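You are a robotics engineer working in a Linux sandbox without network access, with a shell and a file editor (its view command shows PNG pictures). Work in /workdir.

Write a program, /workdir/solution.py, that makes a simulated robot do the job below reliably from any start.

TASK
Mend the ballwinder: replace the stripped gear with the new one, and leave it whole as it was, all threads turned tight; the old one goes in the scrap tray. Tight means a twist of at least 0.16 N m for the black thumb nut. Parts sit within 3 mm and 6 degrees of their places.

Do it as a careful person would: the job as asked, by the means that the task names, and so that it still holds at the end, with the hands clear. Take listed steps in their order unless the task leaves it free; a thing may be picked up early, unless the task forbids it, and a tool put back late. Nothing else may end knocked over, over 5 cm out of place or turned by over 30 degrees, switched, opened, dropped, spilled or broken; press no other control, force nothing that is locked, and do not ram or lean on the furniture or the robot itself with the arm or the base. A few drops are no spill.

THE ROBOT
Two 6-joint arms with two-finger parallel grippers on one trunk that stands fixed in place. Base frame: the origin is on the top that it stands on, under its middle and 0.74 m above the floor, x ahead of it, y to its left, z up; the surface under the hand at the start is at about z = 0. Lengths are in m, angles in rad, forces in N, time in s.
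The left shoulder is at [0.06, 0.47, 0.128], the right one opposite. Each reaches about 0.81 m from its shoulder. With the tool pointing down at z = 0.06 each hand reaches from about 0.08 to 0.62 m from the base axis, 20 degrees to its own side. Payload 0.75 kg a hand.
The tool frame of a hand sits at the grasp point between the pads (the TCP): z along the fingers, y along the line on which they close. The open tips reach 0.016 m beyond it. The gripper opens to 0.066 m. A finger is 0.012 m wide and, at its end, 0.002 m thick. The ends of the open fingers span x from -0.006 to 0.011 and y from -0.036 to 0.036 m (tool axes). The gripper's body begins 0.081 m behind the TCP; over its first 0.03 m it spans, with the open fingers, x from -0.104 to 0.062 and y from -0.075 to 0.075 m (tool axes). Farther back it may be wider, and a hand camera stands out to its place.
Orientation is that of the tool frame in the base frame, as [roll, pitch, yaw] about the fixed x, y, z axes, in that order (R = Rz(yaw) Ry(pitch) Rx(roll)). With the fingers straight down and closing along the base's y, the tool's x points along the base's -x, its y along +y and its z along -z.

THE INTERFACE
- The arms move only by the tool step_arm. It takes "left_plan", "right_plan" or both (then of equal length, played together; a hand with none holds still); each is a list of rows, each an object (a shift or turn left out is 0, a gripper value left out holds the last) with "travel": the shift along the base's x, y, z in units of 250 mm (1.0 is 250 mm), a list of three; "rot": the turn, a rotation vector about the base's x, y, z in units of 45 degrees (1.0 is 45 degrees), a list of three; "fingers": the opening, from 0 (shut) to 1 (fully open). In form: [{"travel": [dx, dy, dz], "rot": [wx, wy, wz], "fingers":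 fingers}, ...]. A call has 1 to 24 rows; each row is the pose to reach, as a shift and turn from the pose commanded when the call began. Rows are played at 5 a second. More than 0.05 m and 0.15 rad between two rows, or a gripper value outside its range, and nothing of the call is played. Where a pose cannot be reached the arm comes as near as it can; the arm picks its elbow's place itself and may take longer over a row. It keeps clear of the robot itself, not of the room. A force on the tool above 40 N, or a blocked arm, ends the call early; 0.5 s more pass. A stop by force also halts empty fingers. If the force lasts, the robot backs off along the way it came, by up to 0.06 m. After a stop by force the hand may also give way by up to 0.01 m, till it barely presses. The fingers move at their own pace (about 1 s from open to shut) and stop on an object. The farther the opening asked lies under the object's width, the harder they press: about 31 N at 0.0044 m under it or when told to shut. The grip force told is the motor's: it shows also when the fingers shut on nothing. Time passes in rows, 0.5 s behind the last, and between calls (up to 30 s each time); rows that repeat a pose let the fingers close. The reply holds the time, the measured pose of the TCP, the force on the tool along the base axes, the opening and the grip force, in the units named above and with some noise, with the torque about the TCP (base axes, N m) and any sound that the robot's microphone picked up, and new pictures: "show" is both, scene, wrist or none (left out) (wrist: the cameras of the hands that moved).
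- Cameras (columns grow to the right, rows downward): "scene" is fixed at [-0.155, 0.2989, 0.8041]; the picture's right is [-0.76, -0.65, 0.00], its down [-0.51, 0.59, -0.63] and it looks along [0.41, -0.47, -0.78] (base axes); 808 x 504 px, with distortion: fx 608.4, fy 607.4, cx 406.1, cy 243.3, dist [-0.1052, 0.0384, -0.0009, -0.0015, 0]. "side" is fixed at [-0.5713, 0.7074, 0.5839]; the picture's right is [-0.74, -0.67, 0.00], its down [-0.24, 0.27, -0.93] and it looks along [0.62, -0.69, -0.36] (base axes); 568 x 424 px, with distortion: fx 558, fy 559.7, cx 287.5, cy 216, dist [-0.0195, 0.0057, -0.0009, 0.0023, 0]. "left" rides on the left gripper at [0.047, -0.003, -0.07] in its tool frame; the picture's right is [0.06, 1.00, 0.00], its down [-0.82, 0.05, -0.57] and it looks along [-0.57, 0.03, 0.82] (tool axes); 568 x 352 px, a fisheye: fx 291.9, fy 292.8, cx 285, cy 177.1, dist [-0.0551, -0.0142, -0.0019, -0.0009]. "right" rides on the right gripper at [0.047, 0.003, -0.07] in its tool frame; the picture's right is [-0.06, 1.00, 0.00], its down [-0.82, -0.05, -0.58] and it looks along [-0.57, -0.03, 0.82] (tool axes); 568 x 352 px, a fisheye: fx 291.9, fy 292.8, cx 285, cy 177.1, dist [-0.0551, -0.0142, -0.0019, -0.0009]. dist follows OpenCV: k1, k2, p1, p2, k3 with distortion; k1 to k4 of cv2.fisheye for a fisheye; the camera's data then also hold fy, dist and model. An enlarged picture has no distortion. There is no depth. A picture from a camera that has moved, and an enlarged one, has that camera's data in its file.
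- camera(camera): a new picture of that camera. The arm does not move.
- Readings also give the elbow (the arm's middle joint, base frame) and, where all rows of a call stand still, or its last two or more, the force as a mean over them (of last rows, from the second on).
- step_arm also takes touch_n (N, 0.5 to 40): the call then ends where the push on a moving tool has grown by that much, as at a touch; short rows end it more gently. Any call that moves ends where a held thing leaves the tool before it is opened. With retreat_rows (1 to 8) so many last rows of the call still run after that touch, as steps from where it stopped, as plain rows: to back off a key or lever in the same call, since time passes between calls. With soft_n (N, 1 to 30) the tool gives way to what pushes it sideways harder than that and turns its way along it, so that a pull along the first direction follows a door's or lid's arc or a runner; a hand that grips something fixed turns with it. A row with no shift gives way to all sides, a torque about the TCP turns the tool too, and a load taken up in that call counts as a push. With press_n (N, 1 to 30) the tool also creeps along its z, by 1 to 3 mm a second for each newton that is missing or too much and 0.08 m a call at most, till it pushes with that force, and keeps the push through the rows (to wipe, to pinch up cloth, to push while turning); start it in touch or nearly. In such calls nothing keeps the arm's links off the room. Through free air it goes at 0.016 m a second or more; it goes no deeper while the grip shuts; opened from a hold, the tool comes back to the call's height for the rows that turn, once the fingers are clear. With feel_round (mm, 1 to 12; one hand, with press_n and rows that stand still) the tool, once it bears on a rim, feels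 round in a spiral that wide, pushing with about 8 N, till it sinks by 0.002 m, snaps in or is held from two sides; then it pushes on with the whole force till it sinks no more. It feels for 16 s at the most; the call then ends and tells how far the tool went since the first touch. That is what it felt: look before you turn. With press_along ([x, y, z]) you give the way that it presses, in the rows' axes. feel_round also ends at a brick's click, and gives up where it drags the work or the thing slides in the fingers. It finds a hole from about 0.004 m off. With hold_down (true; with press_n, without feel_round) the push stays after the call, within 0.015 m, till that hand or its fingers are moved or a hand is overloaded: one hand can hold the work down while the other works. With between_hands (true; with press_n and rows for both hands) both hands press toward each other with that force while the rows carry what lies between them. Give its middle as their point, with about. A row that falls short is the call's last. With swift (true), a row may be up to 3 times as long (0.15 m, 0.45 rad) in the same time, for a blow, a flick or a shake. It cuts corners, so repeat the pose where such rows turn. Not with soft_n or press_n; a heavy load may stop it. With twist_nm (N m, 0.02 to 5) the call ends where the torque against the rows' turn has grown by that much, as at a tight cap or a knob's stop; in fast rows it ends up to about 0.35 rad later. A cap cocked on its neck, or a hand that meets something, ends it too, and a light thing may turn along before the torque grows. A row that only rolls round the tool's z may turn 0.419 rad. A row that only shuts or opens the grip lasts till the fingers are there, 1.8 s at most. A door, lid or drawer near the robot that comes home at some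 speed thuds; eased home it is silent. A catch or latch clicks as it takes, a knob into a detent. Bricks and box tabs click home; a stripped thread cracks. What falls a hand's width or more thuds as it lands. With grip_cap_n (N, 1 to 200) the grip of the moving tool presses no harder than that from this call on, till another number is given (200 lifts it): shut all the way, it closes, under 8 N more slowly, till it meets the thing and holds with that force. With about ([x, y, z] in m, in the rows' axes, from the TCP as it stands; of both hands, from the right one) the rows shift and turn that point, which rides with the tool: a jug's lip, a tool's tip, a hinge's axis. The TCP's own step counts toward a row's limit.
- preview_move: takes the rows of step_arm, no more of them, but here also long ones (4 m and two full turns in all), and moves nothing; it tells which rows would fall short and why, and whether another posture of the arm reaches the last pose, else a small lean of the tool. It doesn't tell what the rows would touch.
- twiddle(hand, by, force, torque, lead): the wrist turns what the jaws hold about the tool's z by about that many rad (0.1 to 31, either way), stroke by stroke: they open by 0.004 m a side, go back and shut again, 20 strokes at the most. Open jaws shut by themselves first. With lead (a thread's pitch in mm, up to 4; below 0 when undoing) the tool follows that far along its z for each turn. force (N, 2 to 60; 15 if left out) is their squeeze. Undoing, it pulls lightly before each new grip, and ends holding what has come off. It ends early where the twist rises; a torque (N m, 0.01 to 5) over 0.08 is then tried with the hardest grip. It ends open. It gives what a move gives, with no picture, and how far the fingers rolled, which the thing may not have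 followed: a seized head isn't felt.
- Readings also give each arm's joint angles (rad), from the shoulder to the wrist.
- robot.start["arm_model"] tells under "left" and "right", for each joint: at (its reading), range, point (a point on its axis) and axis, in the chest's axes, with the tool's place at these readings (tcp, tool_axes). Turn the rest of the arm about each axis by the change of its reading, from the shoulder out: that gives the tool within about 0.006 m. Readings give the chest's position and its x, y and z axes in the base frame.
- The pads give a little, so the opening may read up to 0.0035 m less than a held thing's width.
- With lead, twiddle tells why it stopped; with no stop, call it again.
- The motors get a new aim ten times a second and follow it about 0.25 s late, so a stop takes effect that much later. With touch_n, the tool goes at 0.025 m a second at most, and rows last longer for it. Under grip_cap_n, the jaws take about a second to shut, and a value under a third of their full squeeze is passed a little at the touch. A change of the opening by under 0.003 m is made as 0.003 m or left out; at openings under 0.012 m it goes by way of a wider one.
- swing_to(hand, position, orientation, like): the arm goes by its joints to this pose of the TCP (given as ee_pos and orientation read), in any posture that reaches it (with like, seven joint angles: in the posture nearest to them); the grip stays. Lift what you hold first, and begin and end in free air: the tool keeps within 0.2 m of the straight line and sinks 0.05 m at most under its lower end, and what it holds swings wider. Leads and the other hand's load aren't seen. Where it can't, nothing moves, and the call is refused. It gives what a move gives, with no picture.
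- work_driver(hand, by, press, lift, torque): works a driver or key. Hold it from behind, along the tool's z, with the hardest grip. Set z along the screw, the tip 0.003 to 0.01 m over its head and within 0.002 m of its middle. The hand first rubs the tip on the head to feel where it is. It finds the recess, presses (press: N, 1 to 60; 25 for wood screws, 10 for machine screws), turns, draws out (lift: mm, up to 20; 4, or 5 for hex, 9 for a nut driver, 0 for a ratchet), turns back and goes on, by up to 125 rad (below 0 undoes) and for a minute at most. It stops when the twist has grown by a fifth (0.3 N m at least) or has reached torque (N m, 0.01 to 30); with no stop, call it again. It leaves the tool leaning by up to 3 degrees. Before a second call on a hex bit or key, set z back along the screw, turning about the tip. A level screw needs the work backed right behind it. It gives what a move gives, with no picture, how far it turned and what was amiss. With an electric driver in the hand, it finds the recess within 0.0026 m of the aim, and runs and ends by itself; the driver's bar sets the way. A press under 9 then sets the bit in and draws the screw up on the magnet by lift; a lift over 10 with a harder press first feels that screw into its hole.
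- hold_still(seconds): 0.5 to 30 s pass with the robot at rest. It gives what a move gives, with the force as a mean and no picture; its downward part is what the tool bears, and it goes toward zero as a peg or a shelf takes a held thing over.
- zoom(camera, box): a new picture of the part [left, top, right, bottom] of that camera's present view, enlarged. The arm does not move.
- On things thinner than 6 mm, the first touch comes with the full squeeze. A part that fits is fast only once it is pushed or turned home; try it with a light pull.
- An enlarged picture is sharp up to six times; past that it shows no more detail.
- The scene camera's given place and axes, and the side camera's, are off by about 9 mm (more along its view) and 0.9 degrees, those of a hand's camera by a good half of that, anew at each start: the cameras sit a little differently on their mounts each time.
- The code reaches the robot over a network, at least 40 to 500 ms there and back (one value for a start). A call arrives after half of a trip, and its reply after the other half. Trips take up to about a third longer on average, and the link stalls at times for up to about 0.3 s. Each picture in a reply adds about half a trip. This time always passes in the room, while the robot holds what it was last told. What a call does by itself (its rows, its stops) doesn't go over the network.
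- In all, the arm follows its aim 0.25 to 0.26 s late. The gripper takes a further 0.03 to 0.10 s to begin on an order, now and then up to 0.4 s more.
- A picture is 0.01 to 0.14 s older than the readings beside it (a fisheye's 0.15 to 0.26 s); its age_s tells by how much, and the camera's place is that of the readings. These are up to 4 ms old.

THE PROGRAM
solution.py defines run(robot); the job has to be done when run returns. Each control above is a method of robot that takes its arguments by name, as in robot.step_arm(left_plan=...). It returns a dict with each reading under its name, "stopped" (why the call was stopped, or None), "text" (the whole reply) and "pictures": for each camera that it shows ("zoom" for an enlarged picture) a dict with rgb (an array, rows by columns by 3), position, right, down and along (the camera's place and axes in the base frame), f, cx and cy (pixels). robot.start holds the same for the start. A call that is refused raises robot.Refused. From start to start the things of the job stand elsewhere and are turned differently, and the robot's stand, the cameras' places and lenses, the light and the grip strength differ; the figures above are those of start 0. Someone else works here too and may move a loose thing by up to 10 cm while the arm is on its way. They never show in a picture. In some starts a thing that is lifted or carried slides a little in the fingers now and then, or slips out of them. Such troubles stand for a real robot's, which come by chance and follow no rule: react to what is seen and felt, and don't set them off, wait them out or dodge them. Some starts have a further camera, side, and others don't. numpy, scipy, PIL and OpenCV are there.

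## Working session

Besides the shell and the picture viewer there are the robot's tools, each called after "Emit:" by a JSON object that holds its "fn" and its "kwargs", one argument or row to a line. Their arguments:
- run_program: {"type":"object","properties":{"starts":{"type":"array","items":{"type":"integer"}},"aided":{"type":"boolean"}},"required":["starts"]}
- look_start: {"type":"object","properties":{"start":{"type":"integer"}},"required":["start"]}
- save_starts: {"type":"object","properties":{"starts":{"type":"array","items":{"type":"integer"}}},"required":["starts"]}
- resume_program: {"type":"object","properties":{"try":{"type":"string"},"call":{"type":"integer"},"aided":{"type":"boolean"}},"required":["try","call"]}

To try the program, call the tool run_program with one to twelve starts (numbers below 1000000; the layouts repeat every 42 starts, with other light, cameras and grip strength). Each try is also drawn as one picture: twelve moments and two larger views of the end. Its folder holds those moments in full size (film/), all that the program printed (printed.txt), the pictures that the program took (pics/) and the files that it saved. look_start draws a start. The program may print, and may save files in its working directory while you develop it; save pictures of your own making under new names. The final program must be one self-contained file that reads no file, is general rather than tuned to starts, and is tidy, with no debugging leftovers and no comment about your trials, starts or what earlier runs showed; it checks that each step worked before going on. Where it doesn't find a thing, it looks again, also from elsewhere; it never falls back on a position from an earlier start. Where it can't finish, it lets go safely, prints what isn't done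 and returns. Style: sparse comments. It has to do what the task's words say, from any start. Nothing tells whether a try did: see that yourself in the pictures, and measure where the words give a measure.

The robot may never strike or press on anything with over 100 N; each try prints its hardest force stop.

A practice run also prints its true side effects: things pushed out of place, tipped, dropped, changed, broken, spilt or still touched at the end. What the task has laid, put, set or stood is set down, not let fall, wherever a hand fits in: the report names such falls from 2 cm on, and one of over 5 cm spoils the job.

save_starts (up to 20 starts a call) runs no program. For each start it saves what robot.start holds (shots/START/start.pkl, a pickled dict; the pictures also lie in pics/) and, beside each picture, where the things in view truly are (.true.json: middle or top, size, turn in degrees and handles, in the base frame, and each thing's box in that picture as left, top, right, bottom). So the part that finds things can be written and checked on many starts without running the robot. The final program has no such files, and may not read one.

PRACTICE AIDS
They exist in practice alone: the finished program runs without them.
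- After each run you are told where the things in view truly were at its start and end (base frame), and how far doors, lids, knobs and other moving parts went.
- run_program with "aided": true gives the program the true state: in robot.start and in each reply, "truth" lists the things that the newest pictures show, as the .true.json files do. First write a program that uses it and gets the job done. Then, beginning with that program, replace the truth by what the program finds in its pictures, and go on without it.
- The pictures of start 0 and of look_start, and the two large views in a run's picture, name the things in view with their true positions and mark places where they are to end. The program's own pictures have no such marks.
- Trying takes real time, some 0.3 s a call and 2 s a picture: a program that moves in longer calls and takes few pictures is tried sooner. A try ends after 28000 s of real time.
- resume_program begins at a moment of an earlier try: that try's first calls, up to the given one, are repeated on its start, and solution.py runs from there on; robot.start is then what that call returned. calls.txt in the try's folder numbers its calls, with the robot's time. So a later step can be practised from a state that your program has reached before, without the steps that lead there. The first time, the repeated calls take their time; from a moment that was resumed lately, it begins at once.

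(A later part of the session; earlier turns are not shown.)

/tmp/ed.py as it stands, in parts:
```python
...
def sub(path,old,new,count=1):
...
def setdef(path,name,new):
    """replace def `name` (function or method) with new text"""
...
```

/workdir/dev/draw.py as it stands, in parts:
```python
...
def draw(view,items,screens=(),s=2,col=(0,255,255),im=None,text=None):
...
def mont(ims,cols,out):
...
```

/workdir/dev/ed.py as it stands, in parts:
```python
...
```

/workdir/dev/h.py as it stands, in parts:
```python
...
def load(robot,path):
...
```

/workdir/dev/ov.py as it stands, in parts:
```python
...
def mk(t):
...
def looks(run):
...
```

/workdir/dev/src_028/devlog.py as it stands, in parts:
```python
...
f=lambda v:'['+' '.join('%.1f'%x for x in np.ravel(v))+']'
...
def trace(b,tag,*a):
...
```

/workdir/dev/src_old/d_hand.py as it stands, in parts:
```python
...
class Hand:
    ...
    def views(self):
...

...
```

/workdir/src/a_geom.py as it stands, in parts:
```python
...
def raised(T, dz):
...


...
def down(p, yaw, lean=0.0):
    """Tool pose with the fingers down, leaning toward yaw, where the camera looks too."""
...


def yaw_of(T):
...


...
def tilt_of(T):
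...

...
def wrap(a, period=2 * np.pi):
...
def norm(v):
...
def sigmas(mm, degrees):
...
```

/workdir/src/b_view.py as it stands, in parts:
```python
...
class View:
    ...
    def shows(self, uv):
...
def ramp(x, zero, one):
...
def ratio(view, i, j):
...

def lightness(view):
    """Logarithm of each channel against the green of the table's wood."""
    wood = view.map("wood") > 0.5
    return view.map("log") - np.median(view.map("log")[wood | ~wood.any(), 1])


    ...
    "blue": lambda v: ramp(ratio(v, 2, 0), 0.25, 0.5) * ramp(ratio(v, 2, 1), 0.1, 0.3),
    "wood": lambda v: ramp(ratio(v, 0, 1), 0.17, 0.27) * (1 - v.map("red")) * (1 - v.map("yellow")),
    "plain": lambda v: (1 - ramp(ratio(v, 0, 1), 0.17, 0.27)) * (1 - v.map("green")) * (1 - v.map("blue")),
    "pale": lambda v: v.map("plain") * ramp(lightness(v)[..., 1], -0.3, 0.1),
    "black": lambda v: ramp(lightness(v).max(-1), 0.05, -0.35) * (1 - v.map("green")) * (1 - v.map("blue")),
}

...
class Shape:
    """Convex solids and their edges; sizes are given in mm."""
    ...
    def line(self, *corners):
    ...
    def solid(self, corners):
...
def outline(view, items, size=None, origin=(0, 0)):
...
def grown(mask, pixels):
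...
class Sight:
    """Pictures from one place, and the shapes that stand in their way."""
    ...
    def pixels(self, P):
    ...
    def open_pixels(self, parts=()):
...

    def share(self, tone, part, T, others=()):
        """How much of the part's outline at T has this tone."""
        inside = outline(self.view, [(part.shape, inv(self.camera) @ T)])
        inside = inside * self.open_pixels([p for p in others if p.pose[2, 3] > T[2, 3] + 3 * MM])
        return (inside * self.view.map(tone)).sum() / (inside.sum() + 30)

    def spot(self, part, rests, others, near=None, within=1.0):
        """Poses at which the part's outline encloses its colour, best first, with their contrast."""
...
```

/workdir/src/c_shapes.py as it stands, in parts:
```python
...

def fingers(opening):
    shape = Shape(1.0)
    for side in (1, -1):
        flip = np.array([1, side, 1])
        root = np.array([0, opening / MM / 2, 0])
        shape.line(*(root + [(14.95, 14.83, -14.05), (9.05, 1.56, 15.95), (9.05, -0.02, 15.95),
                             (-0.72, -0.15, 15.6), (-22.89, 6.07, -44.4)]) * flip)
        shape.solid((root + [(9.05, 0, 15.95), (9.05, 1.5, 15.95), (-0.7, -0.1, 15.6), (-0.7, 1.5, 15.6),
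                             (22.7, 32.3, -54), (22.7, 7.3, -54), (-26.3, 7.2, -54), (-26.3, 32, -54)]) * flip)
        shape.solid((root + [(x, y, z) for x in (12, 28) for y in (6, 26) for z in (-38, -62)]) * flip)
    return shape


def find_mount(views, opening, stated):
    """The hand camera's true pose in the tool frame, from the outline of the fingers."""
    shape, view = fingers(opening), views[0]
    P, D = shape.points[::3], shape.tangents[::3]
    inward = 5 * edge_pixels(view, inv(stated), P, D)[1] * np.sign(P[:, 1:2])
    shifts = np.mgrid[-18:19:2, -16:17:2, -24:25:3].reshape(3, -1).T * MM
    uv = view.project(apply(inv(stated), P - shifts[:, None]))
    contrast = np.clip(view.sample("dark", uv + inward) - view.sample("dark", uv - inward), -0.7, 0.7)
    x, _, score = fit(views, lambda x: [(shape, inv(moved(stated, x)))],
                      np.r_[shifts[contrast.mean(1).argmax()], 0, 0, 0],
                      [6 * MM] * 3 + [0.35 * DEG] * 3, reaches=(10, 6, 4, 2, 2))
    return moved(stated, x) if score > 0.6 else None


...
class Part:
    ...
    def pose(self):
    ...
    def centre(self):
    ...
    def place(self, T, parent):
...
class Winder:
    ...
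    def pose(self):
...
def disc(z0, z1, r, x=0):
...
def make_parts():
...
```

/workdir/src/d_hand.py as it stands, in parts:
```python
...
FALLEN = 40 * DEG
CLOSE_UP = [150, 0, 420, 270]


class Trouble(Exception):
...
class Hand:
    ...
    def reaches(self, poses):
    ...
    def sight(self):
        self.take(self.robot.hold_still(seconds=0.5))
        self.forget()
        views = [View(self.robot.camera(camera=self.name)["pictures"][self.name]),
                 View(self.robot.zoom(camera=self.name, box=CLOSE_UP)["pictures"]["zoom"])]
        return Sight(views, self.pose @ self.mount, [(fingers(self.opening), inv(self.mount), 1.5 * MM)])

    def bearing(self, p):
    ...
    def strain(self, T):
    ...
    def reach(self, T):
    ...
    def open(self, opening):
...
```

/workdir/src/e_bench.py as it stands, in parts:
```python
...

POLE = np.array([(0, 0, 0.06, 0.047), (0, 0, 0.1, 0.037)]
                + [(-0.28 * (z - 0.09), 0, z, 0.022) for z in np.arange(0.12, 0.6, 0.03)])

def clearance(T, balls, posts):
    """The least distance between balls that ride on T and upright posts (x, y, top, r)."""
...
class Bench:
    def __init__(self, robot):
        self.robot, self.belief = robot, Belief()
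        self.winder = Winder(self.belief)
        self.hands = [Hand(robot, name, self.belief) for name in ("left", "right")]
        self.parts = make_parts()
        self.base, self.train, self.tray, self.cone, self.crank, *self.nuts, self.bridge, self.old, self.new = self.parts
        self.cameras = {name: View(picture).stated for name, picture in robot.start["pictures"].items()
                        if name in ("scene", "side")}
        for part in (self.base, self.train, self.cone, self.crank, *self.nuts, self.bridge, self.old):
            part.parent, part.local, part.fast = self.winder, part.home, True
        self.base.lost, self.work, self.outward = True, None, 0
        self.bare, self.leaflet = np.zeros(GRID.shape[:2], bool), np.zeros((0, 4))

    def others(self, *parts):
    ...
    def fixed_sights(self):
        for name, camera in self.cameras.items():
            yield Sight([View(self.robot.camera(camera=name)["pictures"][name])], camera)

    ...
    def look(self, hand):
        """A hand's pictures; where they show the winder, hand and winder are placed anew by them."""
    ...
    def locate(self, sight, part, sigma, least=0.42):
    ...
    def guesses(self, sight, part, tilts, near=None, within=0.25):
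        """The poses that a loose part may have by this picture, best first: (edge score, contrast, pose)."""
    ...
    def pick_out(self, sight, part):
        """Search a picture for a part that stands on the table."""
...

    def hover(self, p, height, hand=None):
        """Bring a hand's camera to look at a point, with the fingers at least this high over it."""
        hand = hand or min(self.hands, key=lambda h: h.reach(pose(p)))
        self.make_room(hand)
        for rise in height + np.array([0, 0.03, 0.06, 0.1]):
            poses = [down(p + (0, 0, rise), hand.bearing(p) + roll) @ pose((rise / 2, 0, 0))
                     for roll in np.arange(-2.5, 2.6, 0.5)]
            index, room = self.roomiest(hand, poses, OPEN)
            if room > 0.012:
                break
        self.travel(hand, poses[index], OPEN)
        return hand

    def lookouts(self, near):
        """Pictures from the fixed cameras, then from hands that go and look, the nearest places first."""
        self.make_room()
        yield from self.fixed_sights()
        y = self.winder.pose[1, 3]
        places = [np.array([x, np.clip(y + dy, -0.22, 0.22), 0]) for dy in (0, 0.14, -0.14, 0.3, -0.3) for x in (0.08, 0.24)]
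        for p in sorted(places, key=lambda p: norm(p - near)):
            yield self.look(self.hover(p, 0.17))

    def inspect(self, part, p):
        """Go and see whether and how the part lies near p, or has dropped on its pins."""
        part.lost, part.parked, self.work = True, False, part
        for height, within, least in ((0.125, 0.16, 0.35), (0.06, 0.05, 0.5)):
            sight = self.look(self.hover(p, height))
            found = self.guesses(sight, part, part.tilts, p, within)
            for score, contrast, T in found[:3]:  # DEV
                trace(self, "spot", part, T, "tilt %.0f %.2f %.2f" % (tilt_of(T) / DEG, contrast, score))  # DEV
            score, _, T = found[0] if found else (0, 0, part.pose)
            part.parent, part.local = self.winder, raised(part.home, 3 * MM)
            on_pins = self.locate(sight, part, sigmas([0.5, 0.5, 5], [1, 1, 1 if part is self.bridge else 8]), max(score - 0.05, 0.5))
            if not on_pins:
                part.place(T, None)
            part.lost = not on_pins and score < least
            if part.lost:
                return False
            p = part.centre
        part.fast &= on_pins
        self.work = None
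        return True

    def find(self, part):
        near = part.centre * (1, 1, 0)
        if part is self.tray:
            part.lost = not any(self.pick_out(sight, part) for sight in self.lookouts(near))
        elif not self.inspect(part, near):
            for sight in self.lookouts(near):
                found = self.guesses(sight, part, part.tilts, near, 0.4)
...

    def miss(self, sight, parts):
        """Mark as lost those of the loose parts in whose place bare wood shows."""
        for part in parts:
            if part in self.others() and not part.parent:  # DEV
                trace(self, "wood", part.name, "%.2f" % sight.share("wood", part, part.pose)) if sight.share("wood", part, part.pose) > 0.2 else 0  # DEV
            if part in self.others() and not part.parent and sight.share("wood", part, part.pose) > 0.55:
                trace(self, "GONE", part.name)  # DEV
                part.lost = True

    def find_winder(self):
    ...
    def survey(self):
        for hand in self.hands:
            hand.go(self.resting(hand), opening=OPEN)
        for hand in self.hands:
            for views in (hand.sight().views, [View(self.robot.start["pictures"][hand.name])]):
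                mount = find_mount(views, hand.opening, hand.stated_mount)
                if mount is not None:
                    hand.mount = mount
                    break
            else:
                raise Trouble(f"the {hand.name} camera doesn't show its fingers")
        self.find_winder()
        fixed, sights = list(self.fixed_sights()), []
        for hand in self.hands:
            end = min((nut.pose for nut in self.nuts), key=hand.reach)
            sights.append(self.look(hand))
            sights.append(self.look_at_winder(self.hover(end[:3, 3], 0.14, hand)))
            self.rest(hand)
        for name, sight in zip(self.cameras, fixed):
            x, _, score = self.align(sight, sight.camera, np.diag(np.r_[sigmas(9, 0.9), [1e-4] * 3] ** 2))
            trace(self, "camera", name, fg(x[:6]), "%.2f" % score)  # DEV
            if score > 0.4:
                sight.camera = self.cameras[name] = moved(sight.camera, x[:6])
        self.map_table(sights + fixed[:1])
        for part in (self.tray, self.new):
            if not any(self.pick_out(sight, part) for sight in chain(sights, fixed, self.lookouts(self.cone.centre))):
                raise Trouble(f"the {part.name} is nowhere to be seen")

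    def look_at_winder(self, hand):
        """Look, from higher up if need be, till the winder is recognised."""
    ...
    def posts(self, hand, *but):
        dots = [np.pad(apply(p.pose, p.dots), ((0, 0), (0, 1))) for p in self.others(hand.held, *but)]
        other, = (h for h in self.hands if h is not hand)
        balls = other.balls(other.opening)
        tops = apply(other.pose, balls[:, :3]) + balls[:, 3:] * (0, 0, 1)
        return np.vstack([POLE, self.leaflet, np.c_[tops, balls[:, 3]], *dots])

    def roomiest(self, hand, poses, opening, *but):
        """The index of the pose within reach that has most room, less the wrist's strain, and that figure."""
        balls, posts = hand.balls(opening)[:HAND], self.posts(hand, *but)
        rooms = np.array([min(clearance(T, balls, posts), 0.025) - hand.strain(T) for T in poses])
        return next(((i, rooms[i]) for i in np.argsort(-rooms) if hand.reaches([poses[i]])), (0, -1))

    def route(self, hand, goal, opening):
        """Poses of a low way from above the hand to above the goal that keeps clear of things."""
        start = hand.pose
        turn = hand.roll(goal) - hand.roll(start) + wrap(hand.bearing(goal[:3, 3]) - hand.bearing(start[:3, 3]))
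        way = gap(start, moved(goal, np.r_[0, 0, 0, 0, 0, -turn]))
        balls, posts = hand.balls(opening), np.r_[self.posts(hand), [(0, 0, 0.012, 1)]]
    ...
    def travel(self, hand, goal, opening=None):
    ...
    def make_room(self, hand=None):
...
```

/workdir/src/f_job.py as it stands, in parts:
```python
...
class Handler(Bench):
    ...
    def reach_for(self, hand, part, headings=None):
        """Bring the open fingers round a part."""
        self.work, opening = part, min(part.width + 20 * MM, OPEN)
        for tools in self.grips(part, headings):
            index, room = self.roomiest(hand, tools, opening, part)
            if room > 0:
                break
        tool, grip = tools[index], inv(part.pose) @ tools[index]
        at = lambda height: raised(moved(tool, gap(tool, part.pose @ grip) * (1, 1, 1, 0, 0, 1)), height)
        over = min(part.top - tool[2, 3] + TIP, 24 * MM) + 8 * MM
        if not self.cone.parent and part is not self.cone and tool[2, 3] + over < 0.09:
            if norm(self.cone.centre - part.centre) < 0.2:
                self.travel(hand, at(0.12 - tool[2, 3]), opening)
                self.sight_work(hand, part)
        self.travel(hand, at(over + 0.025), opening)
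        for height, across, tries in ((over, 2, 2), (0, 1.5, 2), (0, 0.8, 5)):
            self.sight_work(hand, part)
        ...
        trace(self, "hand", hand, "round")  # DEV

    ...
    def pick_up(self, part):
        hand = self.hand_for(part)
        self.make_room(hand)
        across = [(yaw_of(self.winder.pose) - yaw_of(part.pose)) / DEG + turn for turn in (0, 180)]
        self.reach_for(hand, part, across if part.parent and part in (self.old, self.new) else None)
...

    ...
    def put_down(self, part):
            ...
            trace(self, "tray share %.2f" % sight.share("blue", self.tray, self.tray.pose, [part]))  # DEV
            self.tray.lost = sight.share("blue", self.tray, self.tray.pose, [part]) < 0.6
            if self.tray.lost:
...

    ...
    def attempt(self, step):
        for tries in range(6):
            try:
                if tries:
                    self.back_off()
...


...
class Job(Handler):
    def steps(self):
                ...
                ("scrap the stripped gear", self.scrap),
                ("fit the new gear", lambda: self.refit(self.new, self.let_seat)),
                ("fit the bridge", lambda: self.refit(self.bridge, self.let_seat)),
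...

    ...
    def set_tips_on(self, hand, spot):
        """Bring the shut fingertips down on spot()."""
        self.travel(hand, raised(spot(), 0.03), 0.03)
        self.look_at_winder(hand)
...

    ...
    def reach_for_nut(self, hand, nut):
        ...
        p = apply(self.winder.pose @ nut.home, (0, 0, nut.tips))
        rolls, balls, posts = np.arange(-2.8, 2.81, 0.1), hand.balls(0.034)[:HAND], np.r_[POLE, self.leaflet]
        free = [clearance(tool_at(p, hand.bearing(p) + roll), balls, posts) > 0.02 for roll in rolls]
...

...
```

View /workdir/dev/a.png

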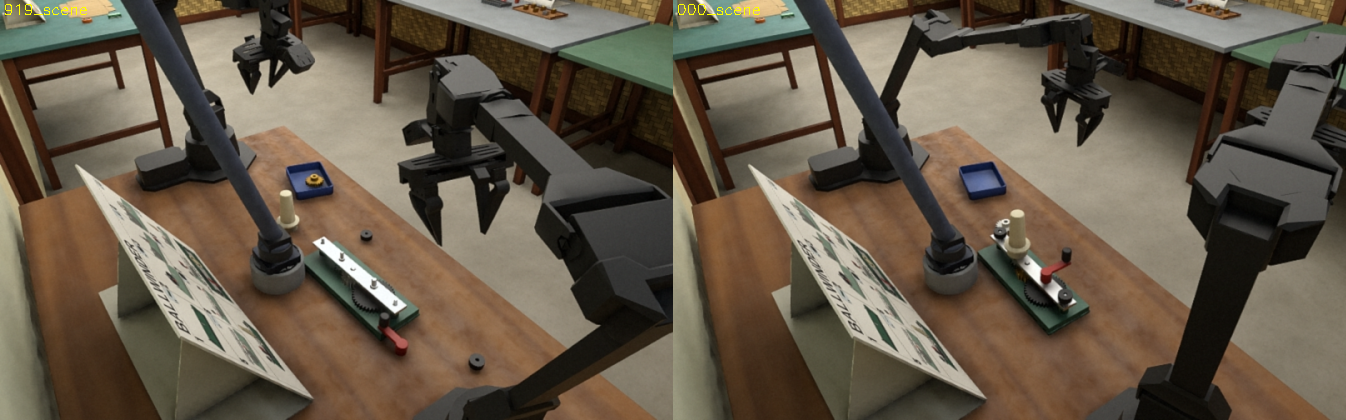

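```bash
cd /workdir; python - <<'EOF'
import sys;sys.path.insert(0,'dev')
from ed import *
sub(B,'''    "black": lambda v: ramp(lightness(v).max(-1), 0.05, -0.35) * (1 - v.map("green")) * (1 - v.map("blue")),
''','''    "dim": lambda v: ramp(lightness(v).max(-1), 0.05, -0.35) * (1 - v.map("green")) * (1 - v.map("blue")),
    "black": lambda v: np.maximum(v.map("dim"), v.map("plain") * ramp(lightness(v)[..., 1], 0.5, 0.3)),  # or its glare
''')
setdef(B,'share','''
    def share(self, tone, part, T, others=()):
        """How much of the part's outline at T has this tone; a sliver of it counts for little."""
        whole = outline(self.view, [(part.shape, inv(self.camera) @ T)])
        seen = whole * self.open_pixels([p for p in others if p.pose[2, 3] > T[2, 3] + 3 * MM])
        return (seen * self.view.map(tone)).sum() / max(seen.sum() + 30, 0.3 * whole.sum())
''')
sub(C,'''def find_mount(''','''def robot_shape():
    """The trunk's pole and the feet of the arms."""
    shape = Shape().solid(disc(0, 60, 47)).solid(disc(60, 100, 37)).solid(disc(90, 91, 22) + disc(600, 601, 22, -143))
    for y in (-470, 470):
        shape.solid(disc(0, 20, 110, 60, y) + disc(20, 130, 60, 60, y)).solid(disc(0, 45, 65, -90, y))
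    return shape


def find_mount(''')
setdef(C,'disc','')
sub(C,'''def fingers(opening):''','''def disc(z0, z1, r, x=0, y=0):
    return [(x + r * np.cos(a), y + r * np.sin(a), z) for z in (z0, z1) for a in np.arange(20) * np.pi / 10]


def fingers(opening):''')
sub(D,'''        return Sight(views, self.pose @ self.mount, [(fingers(self.opening), inv(self.mount), 1.5 * MM)])''',
'''        camera = self.pose @ self.mount
        return Sight(views, camera, [(fingers(self.opening), inv(self.mount), 1.5 * MM), (ROBOT, inv(camera), 0)])''')
sub(D,"CLOSE_UP = [150, 0, 420, 270]\n","CLOSE_UP = [150, 0, 420, 270]\nROBOT = robot_shape()\n")
sub(E,'''["pictures"][name])], camera)''','''["pictures"][name])], camera, [(ROBOT, inv(camera), 0)])''')
sub(E,'''POLE = np.array([(0, 0, 0.06, 0.047), (0, 0, 0.1, 0.037)]
''','''BODY = np.array([(0.06, y, *post) for y in (-0.47, 0.47) for post in ((0.02, 0.105), (0.15, 0.06))]
                + [(0, 0, 0.06, 0.047), (0, 0, 0.1, 0.037)]
''')
sub(E,"[POLE, self.leaflet,","[BODY, self.leaflet,")
sub(F,"np.r_[POLE, self.leaflet]","np.r_[BODY, self.leaflet]")
setdef(E,'miss','''
    def miss(self, sight, parts):
        """Mark as lost those of the loose parts in whose place bare wood shows."""
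        for part in parts:
            if part in self.others() and not part.parent:
                part.lost = sight.share("wood", part, part.pose) - sight.share(part.tone, part, part.pose) > 0.6
                d = sight.share("wood", part, part.pose) - sight.share(part.tone, part, part.pose)  # DEV
                trace(self, "wood", part.name, "%.2f" % d, "GONE" * int(part.lost)) if d > 0.1 else 0  # DEV
''')
setdef(E,'inspect','''
    def inspect(self, part, p):
        """Go and see whether and how the part lies near p, or has dropped on its pins."""
        last, self.work = part.pose, part
        part.lost, part.parked = True, False
        for height, within, least in ((0.125, 0.16, 0.35), (0.06, 0.05, 0.5)):
            hand = self.hover(p, height)
            if not hand:
                break
            sight = self.look(hand)
            found = self.guesses(sight, part, part.tilts, p, within)
            for score, contrast, T in found[:3]:  # DEV
                trace(self, "spot", part, T, "tilt %.0f %.2f %.2f" % (tilt_of(T) / DEG, contrast, score))  # DEV
            score, _, T = found[0] if found else (0, 0, last)
            part.parent, part.local = self.winder, raised(part.home, 3 * MM)
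            sigma = sigmas([0.5, 0.5, 5], [1, 1, 1 if part is self.bridge else 8])
            part.lost = False
            if not self.locate(sight, part, sigma, max(score - 0.05, 0.5)):
                part.lost = score < least
                part.place(last if part.lost else T, None)
            if part.lost:
                break
            p = part.centre
        part.fast &= part.lost or part.parent is self.winder
        self.work = None
        return not part.lost
''')
setdef(E,'hover','''
    def hover(self, p, height, hand=None):
        """Bring a hand to look at a point, with the fingers at least this high over it; None if it can't."""
        hand = hand or min(self.hands, key=lambda h: h.reach(pose(p)))
        self.make_room(hand)
        for rise in height + np.array([0, 0.03, 0.06, 0.1]):
            poses = [down(p + (0, 0, rise), hand.bearing(p) + roll) @ pose((rise / 2, 0, 0))
                     for roll in np.arange(-2.5, 2.6, 0.5)]
            index, room = self.roomiest(hand, poses, OPEN)
            if room > 0.01:
                self.travel(hand, poses[index], OPEN)
                return hand
''')
sub(E,'''            yield self.look(self.hover(p, 0.17))
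''','''            if hand := self.hover(p, 0.17):
                yield self.look(hand)
''')
sub(E,'''            sights.append(self.look_at_winder(self.hover(end[:3, 3], 0.14, hand)))
''','''            self.hover(end[:3, 3], 0.14, hand)
            sights.append(self.look_at_winder(hand))
''')
setdef(E,'roomiest','''
    def roomiest(self, hand, poses, opening, *but):
        """The index of the pose within reach that has most room, less the wrist's strain, and that figure.

        After setbacks chance has a say, so that the same poor choice isn't made again.
        """
        balls, posts = hand.balls(opening)[:HAND], self.posts(hand, *but)
        rooms = np.array([min(clearance(T, balls, posts), 0.025) - hand.strain(T) for T in poses])
        order = np.argsort(self.chance.normal(-rooms, max(self.setbacks - 1, 0) * 2 * MM))
        return next(((i, rooms[i]) for i in order if hand.reaches([poses[i]])), (0, -1))
''')
sub(E,"        self.base.lost, self.work, self.outward = True, None, 0\n","        self.base.lost, self.work, self.outward = True, None, 0\n        self.setbacks, self.chance = 0, np.random.default_rng(0)\n")
sub(F,'''        for tries in range(6):
            try:
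                if tries:''','''        for self.setbacks in range(6):
            try:
                if self.setbacks:''')
sub(F,'''        self.travel(hand, raised(spot(), 0.03), 0.03)''','''        self.make_room(hand)
        self.travel(hand, raised(spot(), 0.03), 0.03)''')
sub(F,'''[part]) < 0.6''','''[part]) < 0.55''')
EOF
cat > dev/t_spot.py <<'EOF'
# usage: t_spot.py RUN statefile partname look...
from ov import *
import glob
run=sys.argv[1];L=looks(run);job=pickle.load(open(sorted(glob.glob(f'/workdir/runs/{sys.argv[2]}/state_*'))[0],'rb'))
for p,q in zip(job.parts,make_parts()): p.__dict__.update({a:b for a,b in q.__dict__.items() if a not in('parent','local','lost','fast','parked')})
part,=[p for p in job.parts if p.name==sys.argv[3]];ims=[]
for n in sys.argv[4:]:
    l=L[int(n)];job.belief.mean[job.winder.block]=*l['W'][:2,3],yaw_of(l['W'])
    for p in job.parts:
        p.lost=p.name not in l['parts']
        if not p.lost: p.place(l['parts'][p.name],job.winder if p.name in l['fitted'] else None)
    s=Sight([mk(v) for v in l['V']],l['camera'],[(fingers(l['opening']),inv(l['mount']),.0015),(ROBOT,inv(l['camera']),0)])
    t=time.time();g=job.guesses(s,part,part.tilts);print(n,'%.1fs'%(time.time()-t),*['\n  %s tilt %.0f c %.2f s %.2f'%(f(T[:3,3]/MM),tilt_of(T)/DEG,c,sc) for sc,c,T in g[:12:2]])
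    ims.append(draw(s.views[1],[(part.shape,inv(s.camera)@T) for _,_,T in g[:1]],[],s=1,text=n))
mont(ims,3,'/workdir/dev/a.png')
EOF
cd dev; python t_spot.py 029_start22 029_start22 "nut by the crank" 866 875 880
```

```text
866 2.5s 
  [161.9 -356.1 0.3] tilt 0 c 0.87 s 0.93 
  [-159.9 -131.0 14.4] tilt 180 c 0.80 s 0.62 
  [-159.0 -148.6 12.4] tilt 90 c 0.78 s 0.59 
  [-156.5 -134.7 0.0] tilt 0 c 0.79 s 0.47 
  [-113.8 -262.9 14.6] tilt 180 c 0.61 s 0.25
875 2.5s 
  [162.0 -356.5 0.1] tilt 0 c 0.68 s 0.98 
  [322.7 -524.7 12.5] tilt 90 c 0.86 s 0.50 
  [317.6 -518.8 0.3] tilt 0 c 0.83 s 0.49 
  [163.3 -355.0 14.7] tilt 180 c 0.66 s 0.53 
  [277.1 386.4 0.0] tilt 0 c 0.61 s 0.06
880 1.6s 
  [161.9 -355.8 0.2] tilt 1 c 0.98 s 0.94 
  [155.0 -358.2 12.2] tilt 90 c 0.84 s 0.36 
  [171.6 -350.9 12.2] tilt 90 c 0.82 s 0.31
```

```bash
cd /workdir; cat > dev/tone.py <<'EOF'
# usage: tone.py tones RUN:n ...
from ov import *
rows=[]
for a in sys.argv[2:]:
    run,n=a.split(':');v=mk(looks(run)[int(n)]['V'][0])
    rows.append(np.hstack([v.rgb[...,::-1]]+[np.dstack([v.map(t)*255]*3) for t in sys.argv[1].split(',')]))
cv2.imwrite('/workdir/dev/a.png',cv2.resize(np.vstack(rows).astype(np.uint8),None,fx=.8,fy=.8,interpolation=cv2.INTER_AREA))
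EOF
cd dev; python tone.py black,wood 029_start22:866 029_start22:875; python - <<'EOF'
from ov import *
v=mk(looks('029_start22')[875]['V'][0])
for y,x in ((160,283),(160,250),(190,283),(250,283),(130,283),(160,330),(300,300)): print((y,x),v.map('tone')[y,x].round(),ratio(v,0,1)[y,x].round(2),ratio(v,1,2)[y,x].round(2))
EOF
```

```text
(160, 283) [156. 156. 156.] -0.0 0.0
(160, 250) [215. 173. 143.] 0.21 0.18
(190, 283) [202. 157. 120.] 0.24 0.25
(250, 283) [237. 187. 141.] 0.23 0.27
(130, 283) [187. 144. 107.] 0.25 0.28
(160, 330) [228. 185. 152.] 0.2 0.19
(300, 300) [253. 254. 237.] -0.0 0.07
```

View /workdir/dev/a.png

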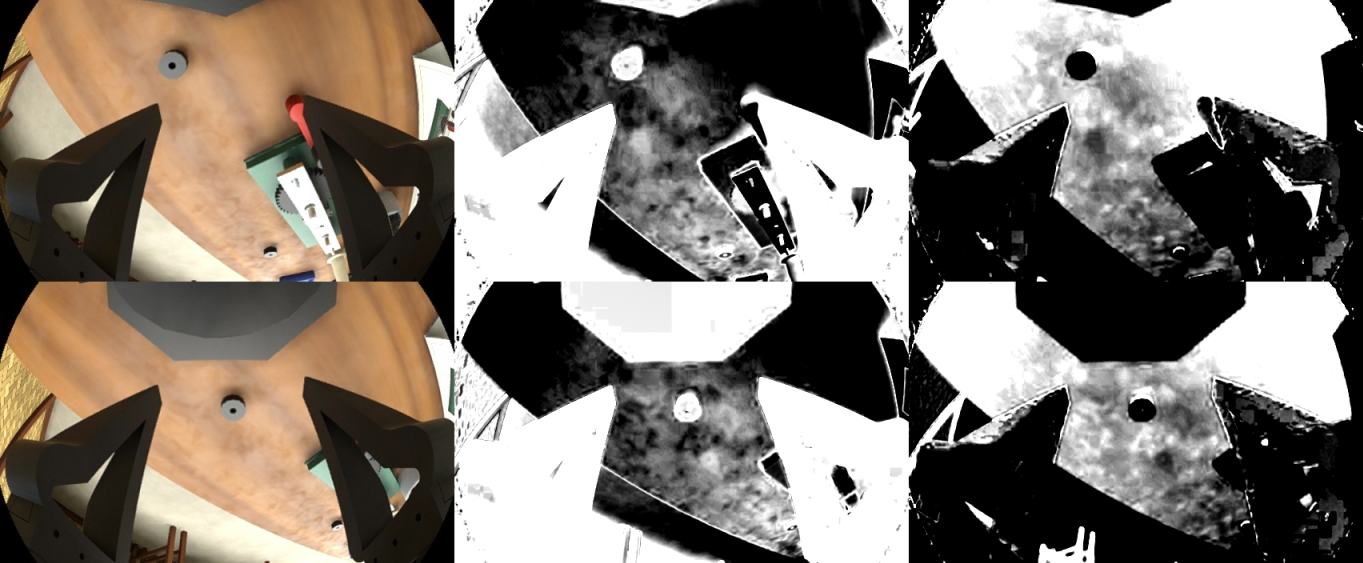

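```bash
cd /workdir/dev; cat > stat.py <<'EOF'
from ov import *
import glob
P={p.name:p for p in make_parts()}
tiles=[]
for run in ['028_start1','028_start2','028_start3','028_start12','028_start17','028_start25','029_start0','029_start22','029_start35']:
    L=looks(run);D={}
    for n in list(L)[::2]:
        l=L[n];v=mk(l['V'][0]);s=Sight([v],l['camera'],[(fingers(l['opening']),inv(l['mount']),.0015),(ROBOT,inv(l['camera']),0)])
        op=s.open_pixels()>0;masks={k:outline(v,[(P[k].shape,inv(l['camera'])@T)]) for k,T in l['parts'].items() if k in P}
        allm=grown(np.max(list(masks.values()),0),8)>0
        w=(v.map('wood')>.9)&op&~allm
        if w.sum()<500: continue
        lin=(v.map('tone')/255)**2.2;d=lin[...,0]-lin[...,1];d/=np.median(d[w]);r=ratio(v,0,1)
        tab=np.zeros(op.shape,np.uint8);G=GRID[(GRID[...,0]>0.0)&(GRID[...,0]<0.25)&(abs(GRID[...,1])<.35)];uv=np.int32(s.pixels(G));uv=uv[(uv>=0).all(1)&(uv[:,0]<568)&(uv[:,1]<250)];tab[uv[:,1],uv[:,0]]=1
        m=(tab>0)&(cv2.erode(np.uint8(op),np.ones((15,15)))>0)&~allm;D.setdefault('wood',[]).append(np.c_[r[m],d[m]][::3])
        for k in ('cone','new gear','bridge','nut by the crank'):
            if k in masks and k not in l['fitted']:
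                m=(cv2.erode(masks[k]*np.uint8(op),np.ones((11,11)))>0);x=np.c_[r[m],d[m]];D.setdefault(k,[]).append(x[::max(1,len(x)//200)])
    im=np.zeros((300,400,3),np.uint8)
    for k,c in (('wood',(0,100,200)),('nut by the crank',(255,0,255)),('cone',(0,255,255)),('new gear',(255,255,255)),('bridge',(255,150,0))):
        if k in D:
            x=np.vstack(D[k]);u=np.clip((x[:,0]+.1)*600,0,399).astype(int);vv=np.clip(260-x[:,1]*150,0,299).astype(int);im[vv,u]=c
    for a in (0,.1,.2,.3,.4): cv2.line(im,(int((a+.1)*600),0),(int((a+.1)*600),299),(0,90,0))
    for a in (0,.5,1): cv2.line(im,(0,int(260-a*150)),(399,int(260-a*150)),(0,90,0))
    cv2.putText(im,run,(3,14),0,.5,(255,255,255));tiles.append(im)
cv2.imwrite('a.png',np.vstack([np.hstack(tiles[i:i+3]) for i in (0,3,6)]))
EOF
mv stat.py cstat.py; python cstat.py
```

```text
(no output)
```

View /workdir/dev/a.png

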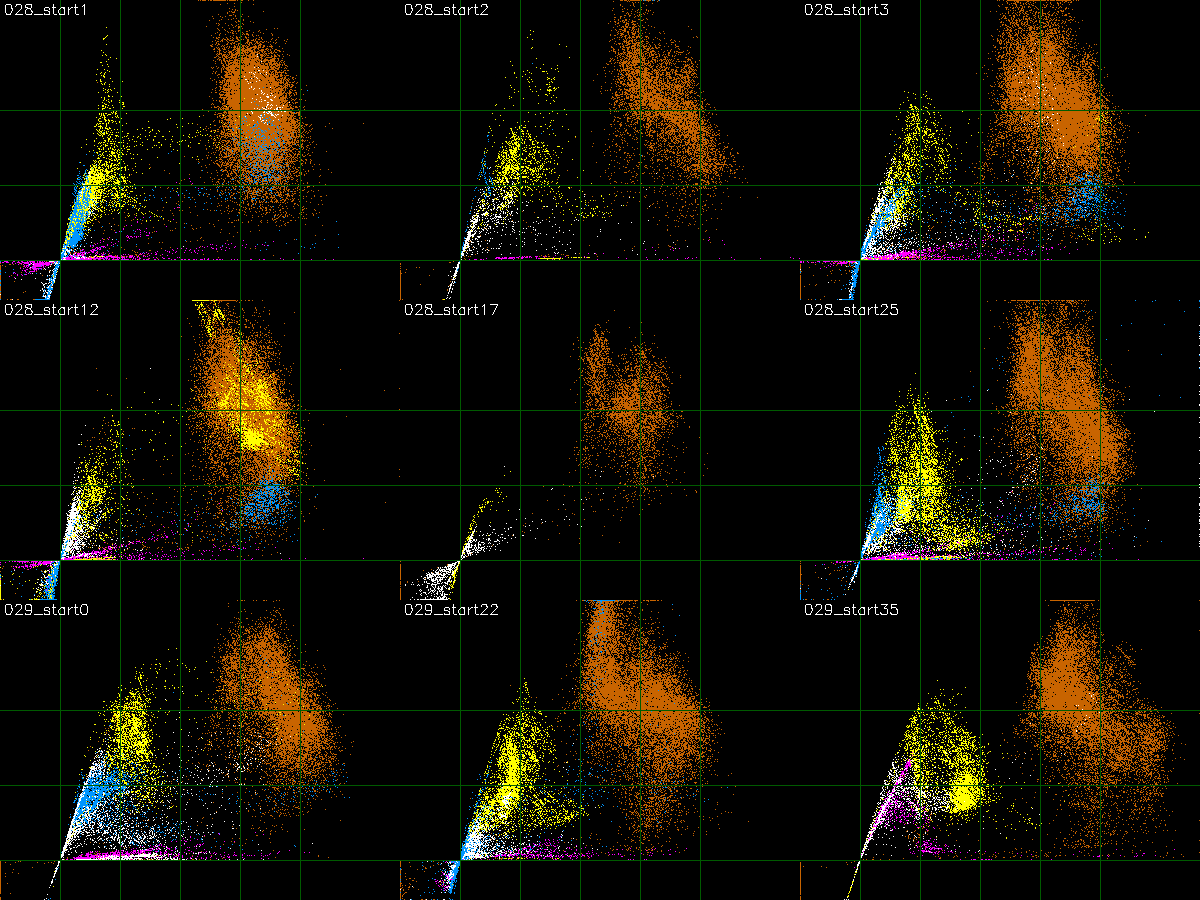

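```bash
cd /workdir; python - <<'EOF'
import sys;sys.path.insert(0,'dev')
from ed import *
sub(B,'''def lightness(view):''','''def warmth(view):
    """Whether red outweighs green about as much as on the table's wood, whatever the colour cast."""
    warm = ratio(view, 0, 1)
    wood = (abs(warm - 0.38) < 0.18) & (abs(ratio(view, 1, 2) - warm) < 0.3) & (view.map("tone")[..., 0] > 70)
    return ramp(warm - np.percentile(np.r_[warm[wood], 0.35], 75), -0.19, -0.13)


def lightness(view):''')
sub(B,'''    "wood": lambda v: ramp(ratio(v, 0, 1), 0.17, 0.27) *''','''    "warm": warmth,
    "wood": lambda v: v.map("warm") *''')
sub(B,"(1 - ramp(ratio(v, 0, 1), 0.17, 0.27))","(1 - v.map(\"warm\"))")
sub(B,'''v.map("plain") * ramp(lightness(v)[..., 1], 0.5, 0.3)),  # or its glare''','''v.map("plain")),  # it may glare''')
EOF
cat > dev/t_find.py <<'EOF'
# winder, tray and new gear from the saved start pictures
from ov import *
import json,glob
class R:
    Refused=Exception;n=0;truth={}
    def __init__(s,st): s.start=st
    def camera(s,camera): return s.start
import e_bench
e_bench.trace=lambda *a:None
for k in map(int,sys.argv[1:]) if len(sys.argv)>1 else range(60):
    st=pickle.load(open(f'/workdir/shots/{k}/start.pkl','rb'));job=Job(R(st));job.lookouts=lambda near:job.fixed_sights()
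    tr={}
    for fn in glob.glob(f'/workdir/shots/{k}/pics/*.true.json'):
        j=json.load(open(fn))
        for t in (j if isinstance(j,list) else j['things']):
            if 'centre' in t: tr[t['name']]=t
    try: job.find_winder()
    except Trouble: print(k,'NO WINDER');continue
    W=job.winder.pose;b=tr['ballwinder base'];out=[k,f((W[:2,3]-b['centre'][:2])/MM),'%.0f'%(wrap(yaw_of(W)-b['yaw']*DEG)/DEG)]
    s=next(job.fixed_sights())
    for p,n in ((job.tray,'scrap tray'),(job.new,'new gear')):
        out.append('%.0f'%(norm(p.centre[:2]-tr[n]['centre'][:2])/MM) if job.pick_out(s,p) and n in tr else 'none')
    print(*out,end=' | ')
EOF
cd dev; python t_spot.py 029_start22 029_start22 "nut by the crank" 866 875;python t_spot.py 029_start35 029_start22 "nut by the crank" 562 570; time python t_find.py
```

```text
866 2.9s 
  [161.8 -356.1 0.3] tilt 0 c 1.22 s 0.94 
  [154.2 -358.6 12.2] tilt 90 c 1.10 s 0.36 
  [171.2 -354.1 12.2] tilt 90 c 1.12 s 0.30 
  [191.8 57.4 14.6] tilt 180 c 0.78 s 0.07 
  [321.6 -355.7 14.6] tilt 180 c 0.64 s 0.04
875 2.5s 
  [161.9 -356.5 0.2] tilt 0 c 1.18 s 0.98 
  [170.8 -353.1 12.2] tilt 90 c 1.13 s 0.46 
  [166.1 -349.5 12.2] tilt 90 c 1.13 s 0.32 
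  [168.1 -351.2 12.2] tilt 90 c 1.14 s 0.30 
  [-92.6 -251.9 14.6] tilt 180 c 0.78 s 0.39
562 2.9s 
  [137.6 -267.9 0.1] tilt 0 c 1.19 s 0.94 
  [144.7 -261.7 12.2] tilt 90 c 1.16 s 0.41 
  [131.8 -274.5 12.2] tilt 90 c 1.15 s 0.30 
  [-141.5 -166.0 0.0] tilt 0 c 0.83 s 0.26 
  [315.6 -212.4 14.6] tilt 180 c 0.63 s 0.01
570 2.7s 
  [137.5 -267.7 0.1] tilt 0 c 1.23 s 0.89 
  [142.5 -259.7 12.2] tilt 89 c 1.15 s 0.46 
  [131.2 -274.2 12.2] tilt 90 c 1.16 s 0.33 
  [-146.1 -201.5 14.6] tilt 180 c 0.67 s 0.22 
  [313.3 -439.6 0.0] tilt 0 c 0.65 s 0.13
0 [-9.7 -1.5] -1 19 15 | 1 [6.4 -0.8] -1 none 6 | 2 [0.9 9.0] 0 10 7 | 3 [1.5 15.3] 0 14 16 | 4 [-8.0 6.7] -0 15 13 | 5 [-8.1 2.9] -0 8 11 | 6 [3.5 1.2] 0 none none | 7 [23.4 2.0] -0 22 21 | 8 [-6.5 1.5] -1 4 3 | 9 [0.7 11.5] 0 none 15 | 10 [0.5 6.9] 0 none none | 11 [4.0 1.1] 1 13 10 | 12 [28.0 -26.9] 0 55 39 | 13 [1.1 -10.3] -0 9 9 | 14 [31.0 13.3] -1 24 27 | 15 [21.5 4.5] 0 23 18 | 16 [9.8 -19.0] -0 36 27 | 17 [-5.5 -2.8] 1 9 18 | 18 [13.8 13.3] -0 18 16 | 19 [3.2 -9.8] 0 16 12 | 20 [-20.2 -10.7] -1 none 28 | 21 [-12.3 10.0] 0 none 10 | 22 [7.2 -0.7] -1 16 none | 23 [-2.0 6.9] 1 8 4 | 24 [1.5 -13.4] 1 5 11 | 25 [1.9 -4.3] 1 12 6 | 26 [6.7 -8.2] -0 12 10 | 27 [6.3 -1.5] -1 5 4 | 28 [11.4 8.1] 1 18 17 | 29 [-13.5 -1.3] -0 21 17 | 30 [-2.6 -16.2] 0 15 19 | 31 [19.6 10.9] 1 26 19 | 32 [-5.7 -2.8] -0 7 6 | 33 [18.7 -1.9] 0 21 20 | Traceback (most recent call last):
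  File "/workdir/dev/t_find.py", line 19, in <module>
    W=job.winder.pose;b=tr['ballwinder base'];out=[k,f((W[:2,3]-b['centre'][:2])/MM),'%.0f'%(wrap(yaw_of(W)-b['yaw']*DEG)/DEG)]
                        ~~^^^^^^^^^^^^^^^^^^^
KeyError: 'ballwinder base'

real	3m3.995s
user	2m32.587s
sys	0m2.940s
```

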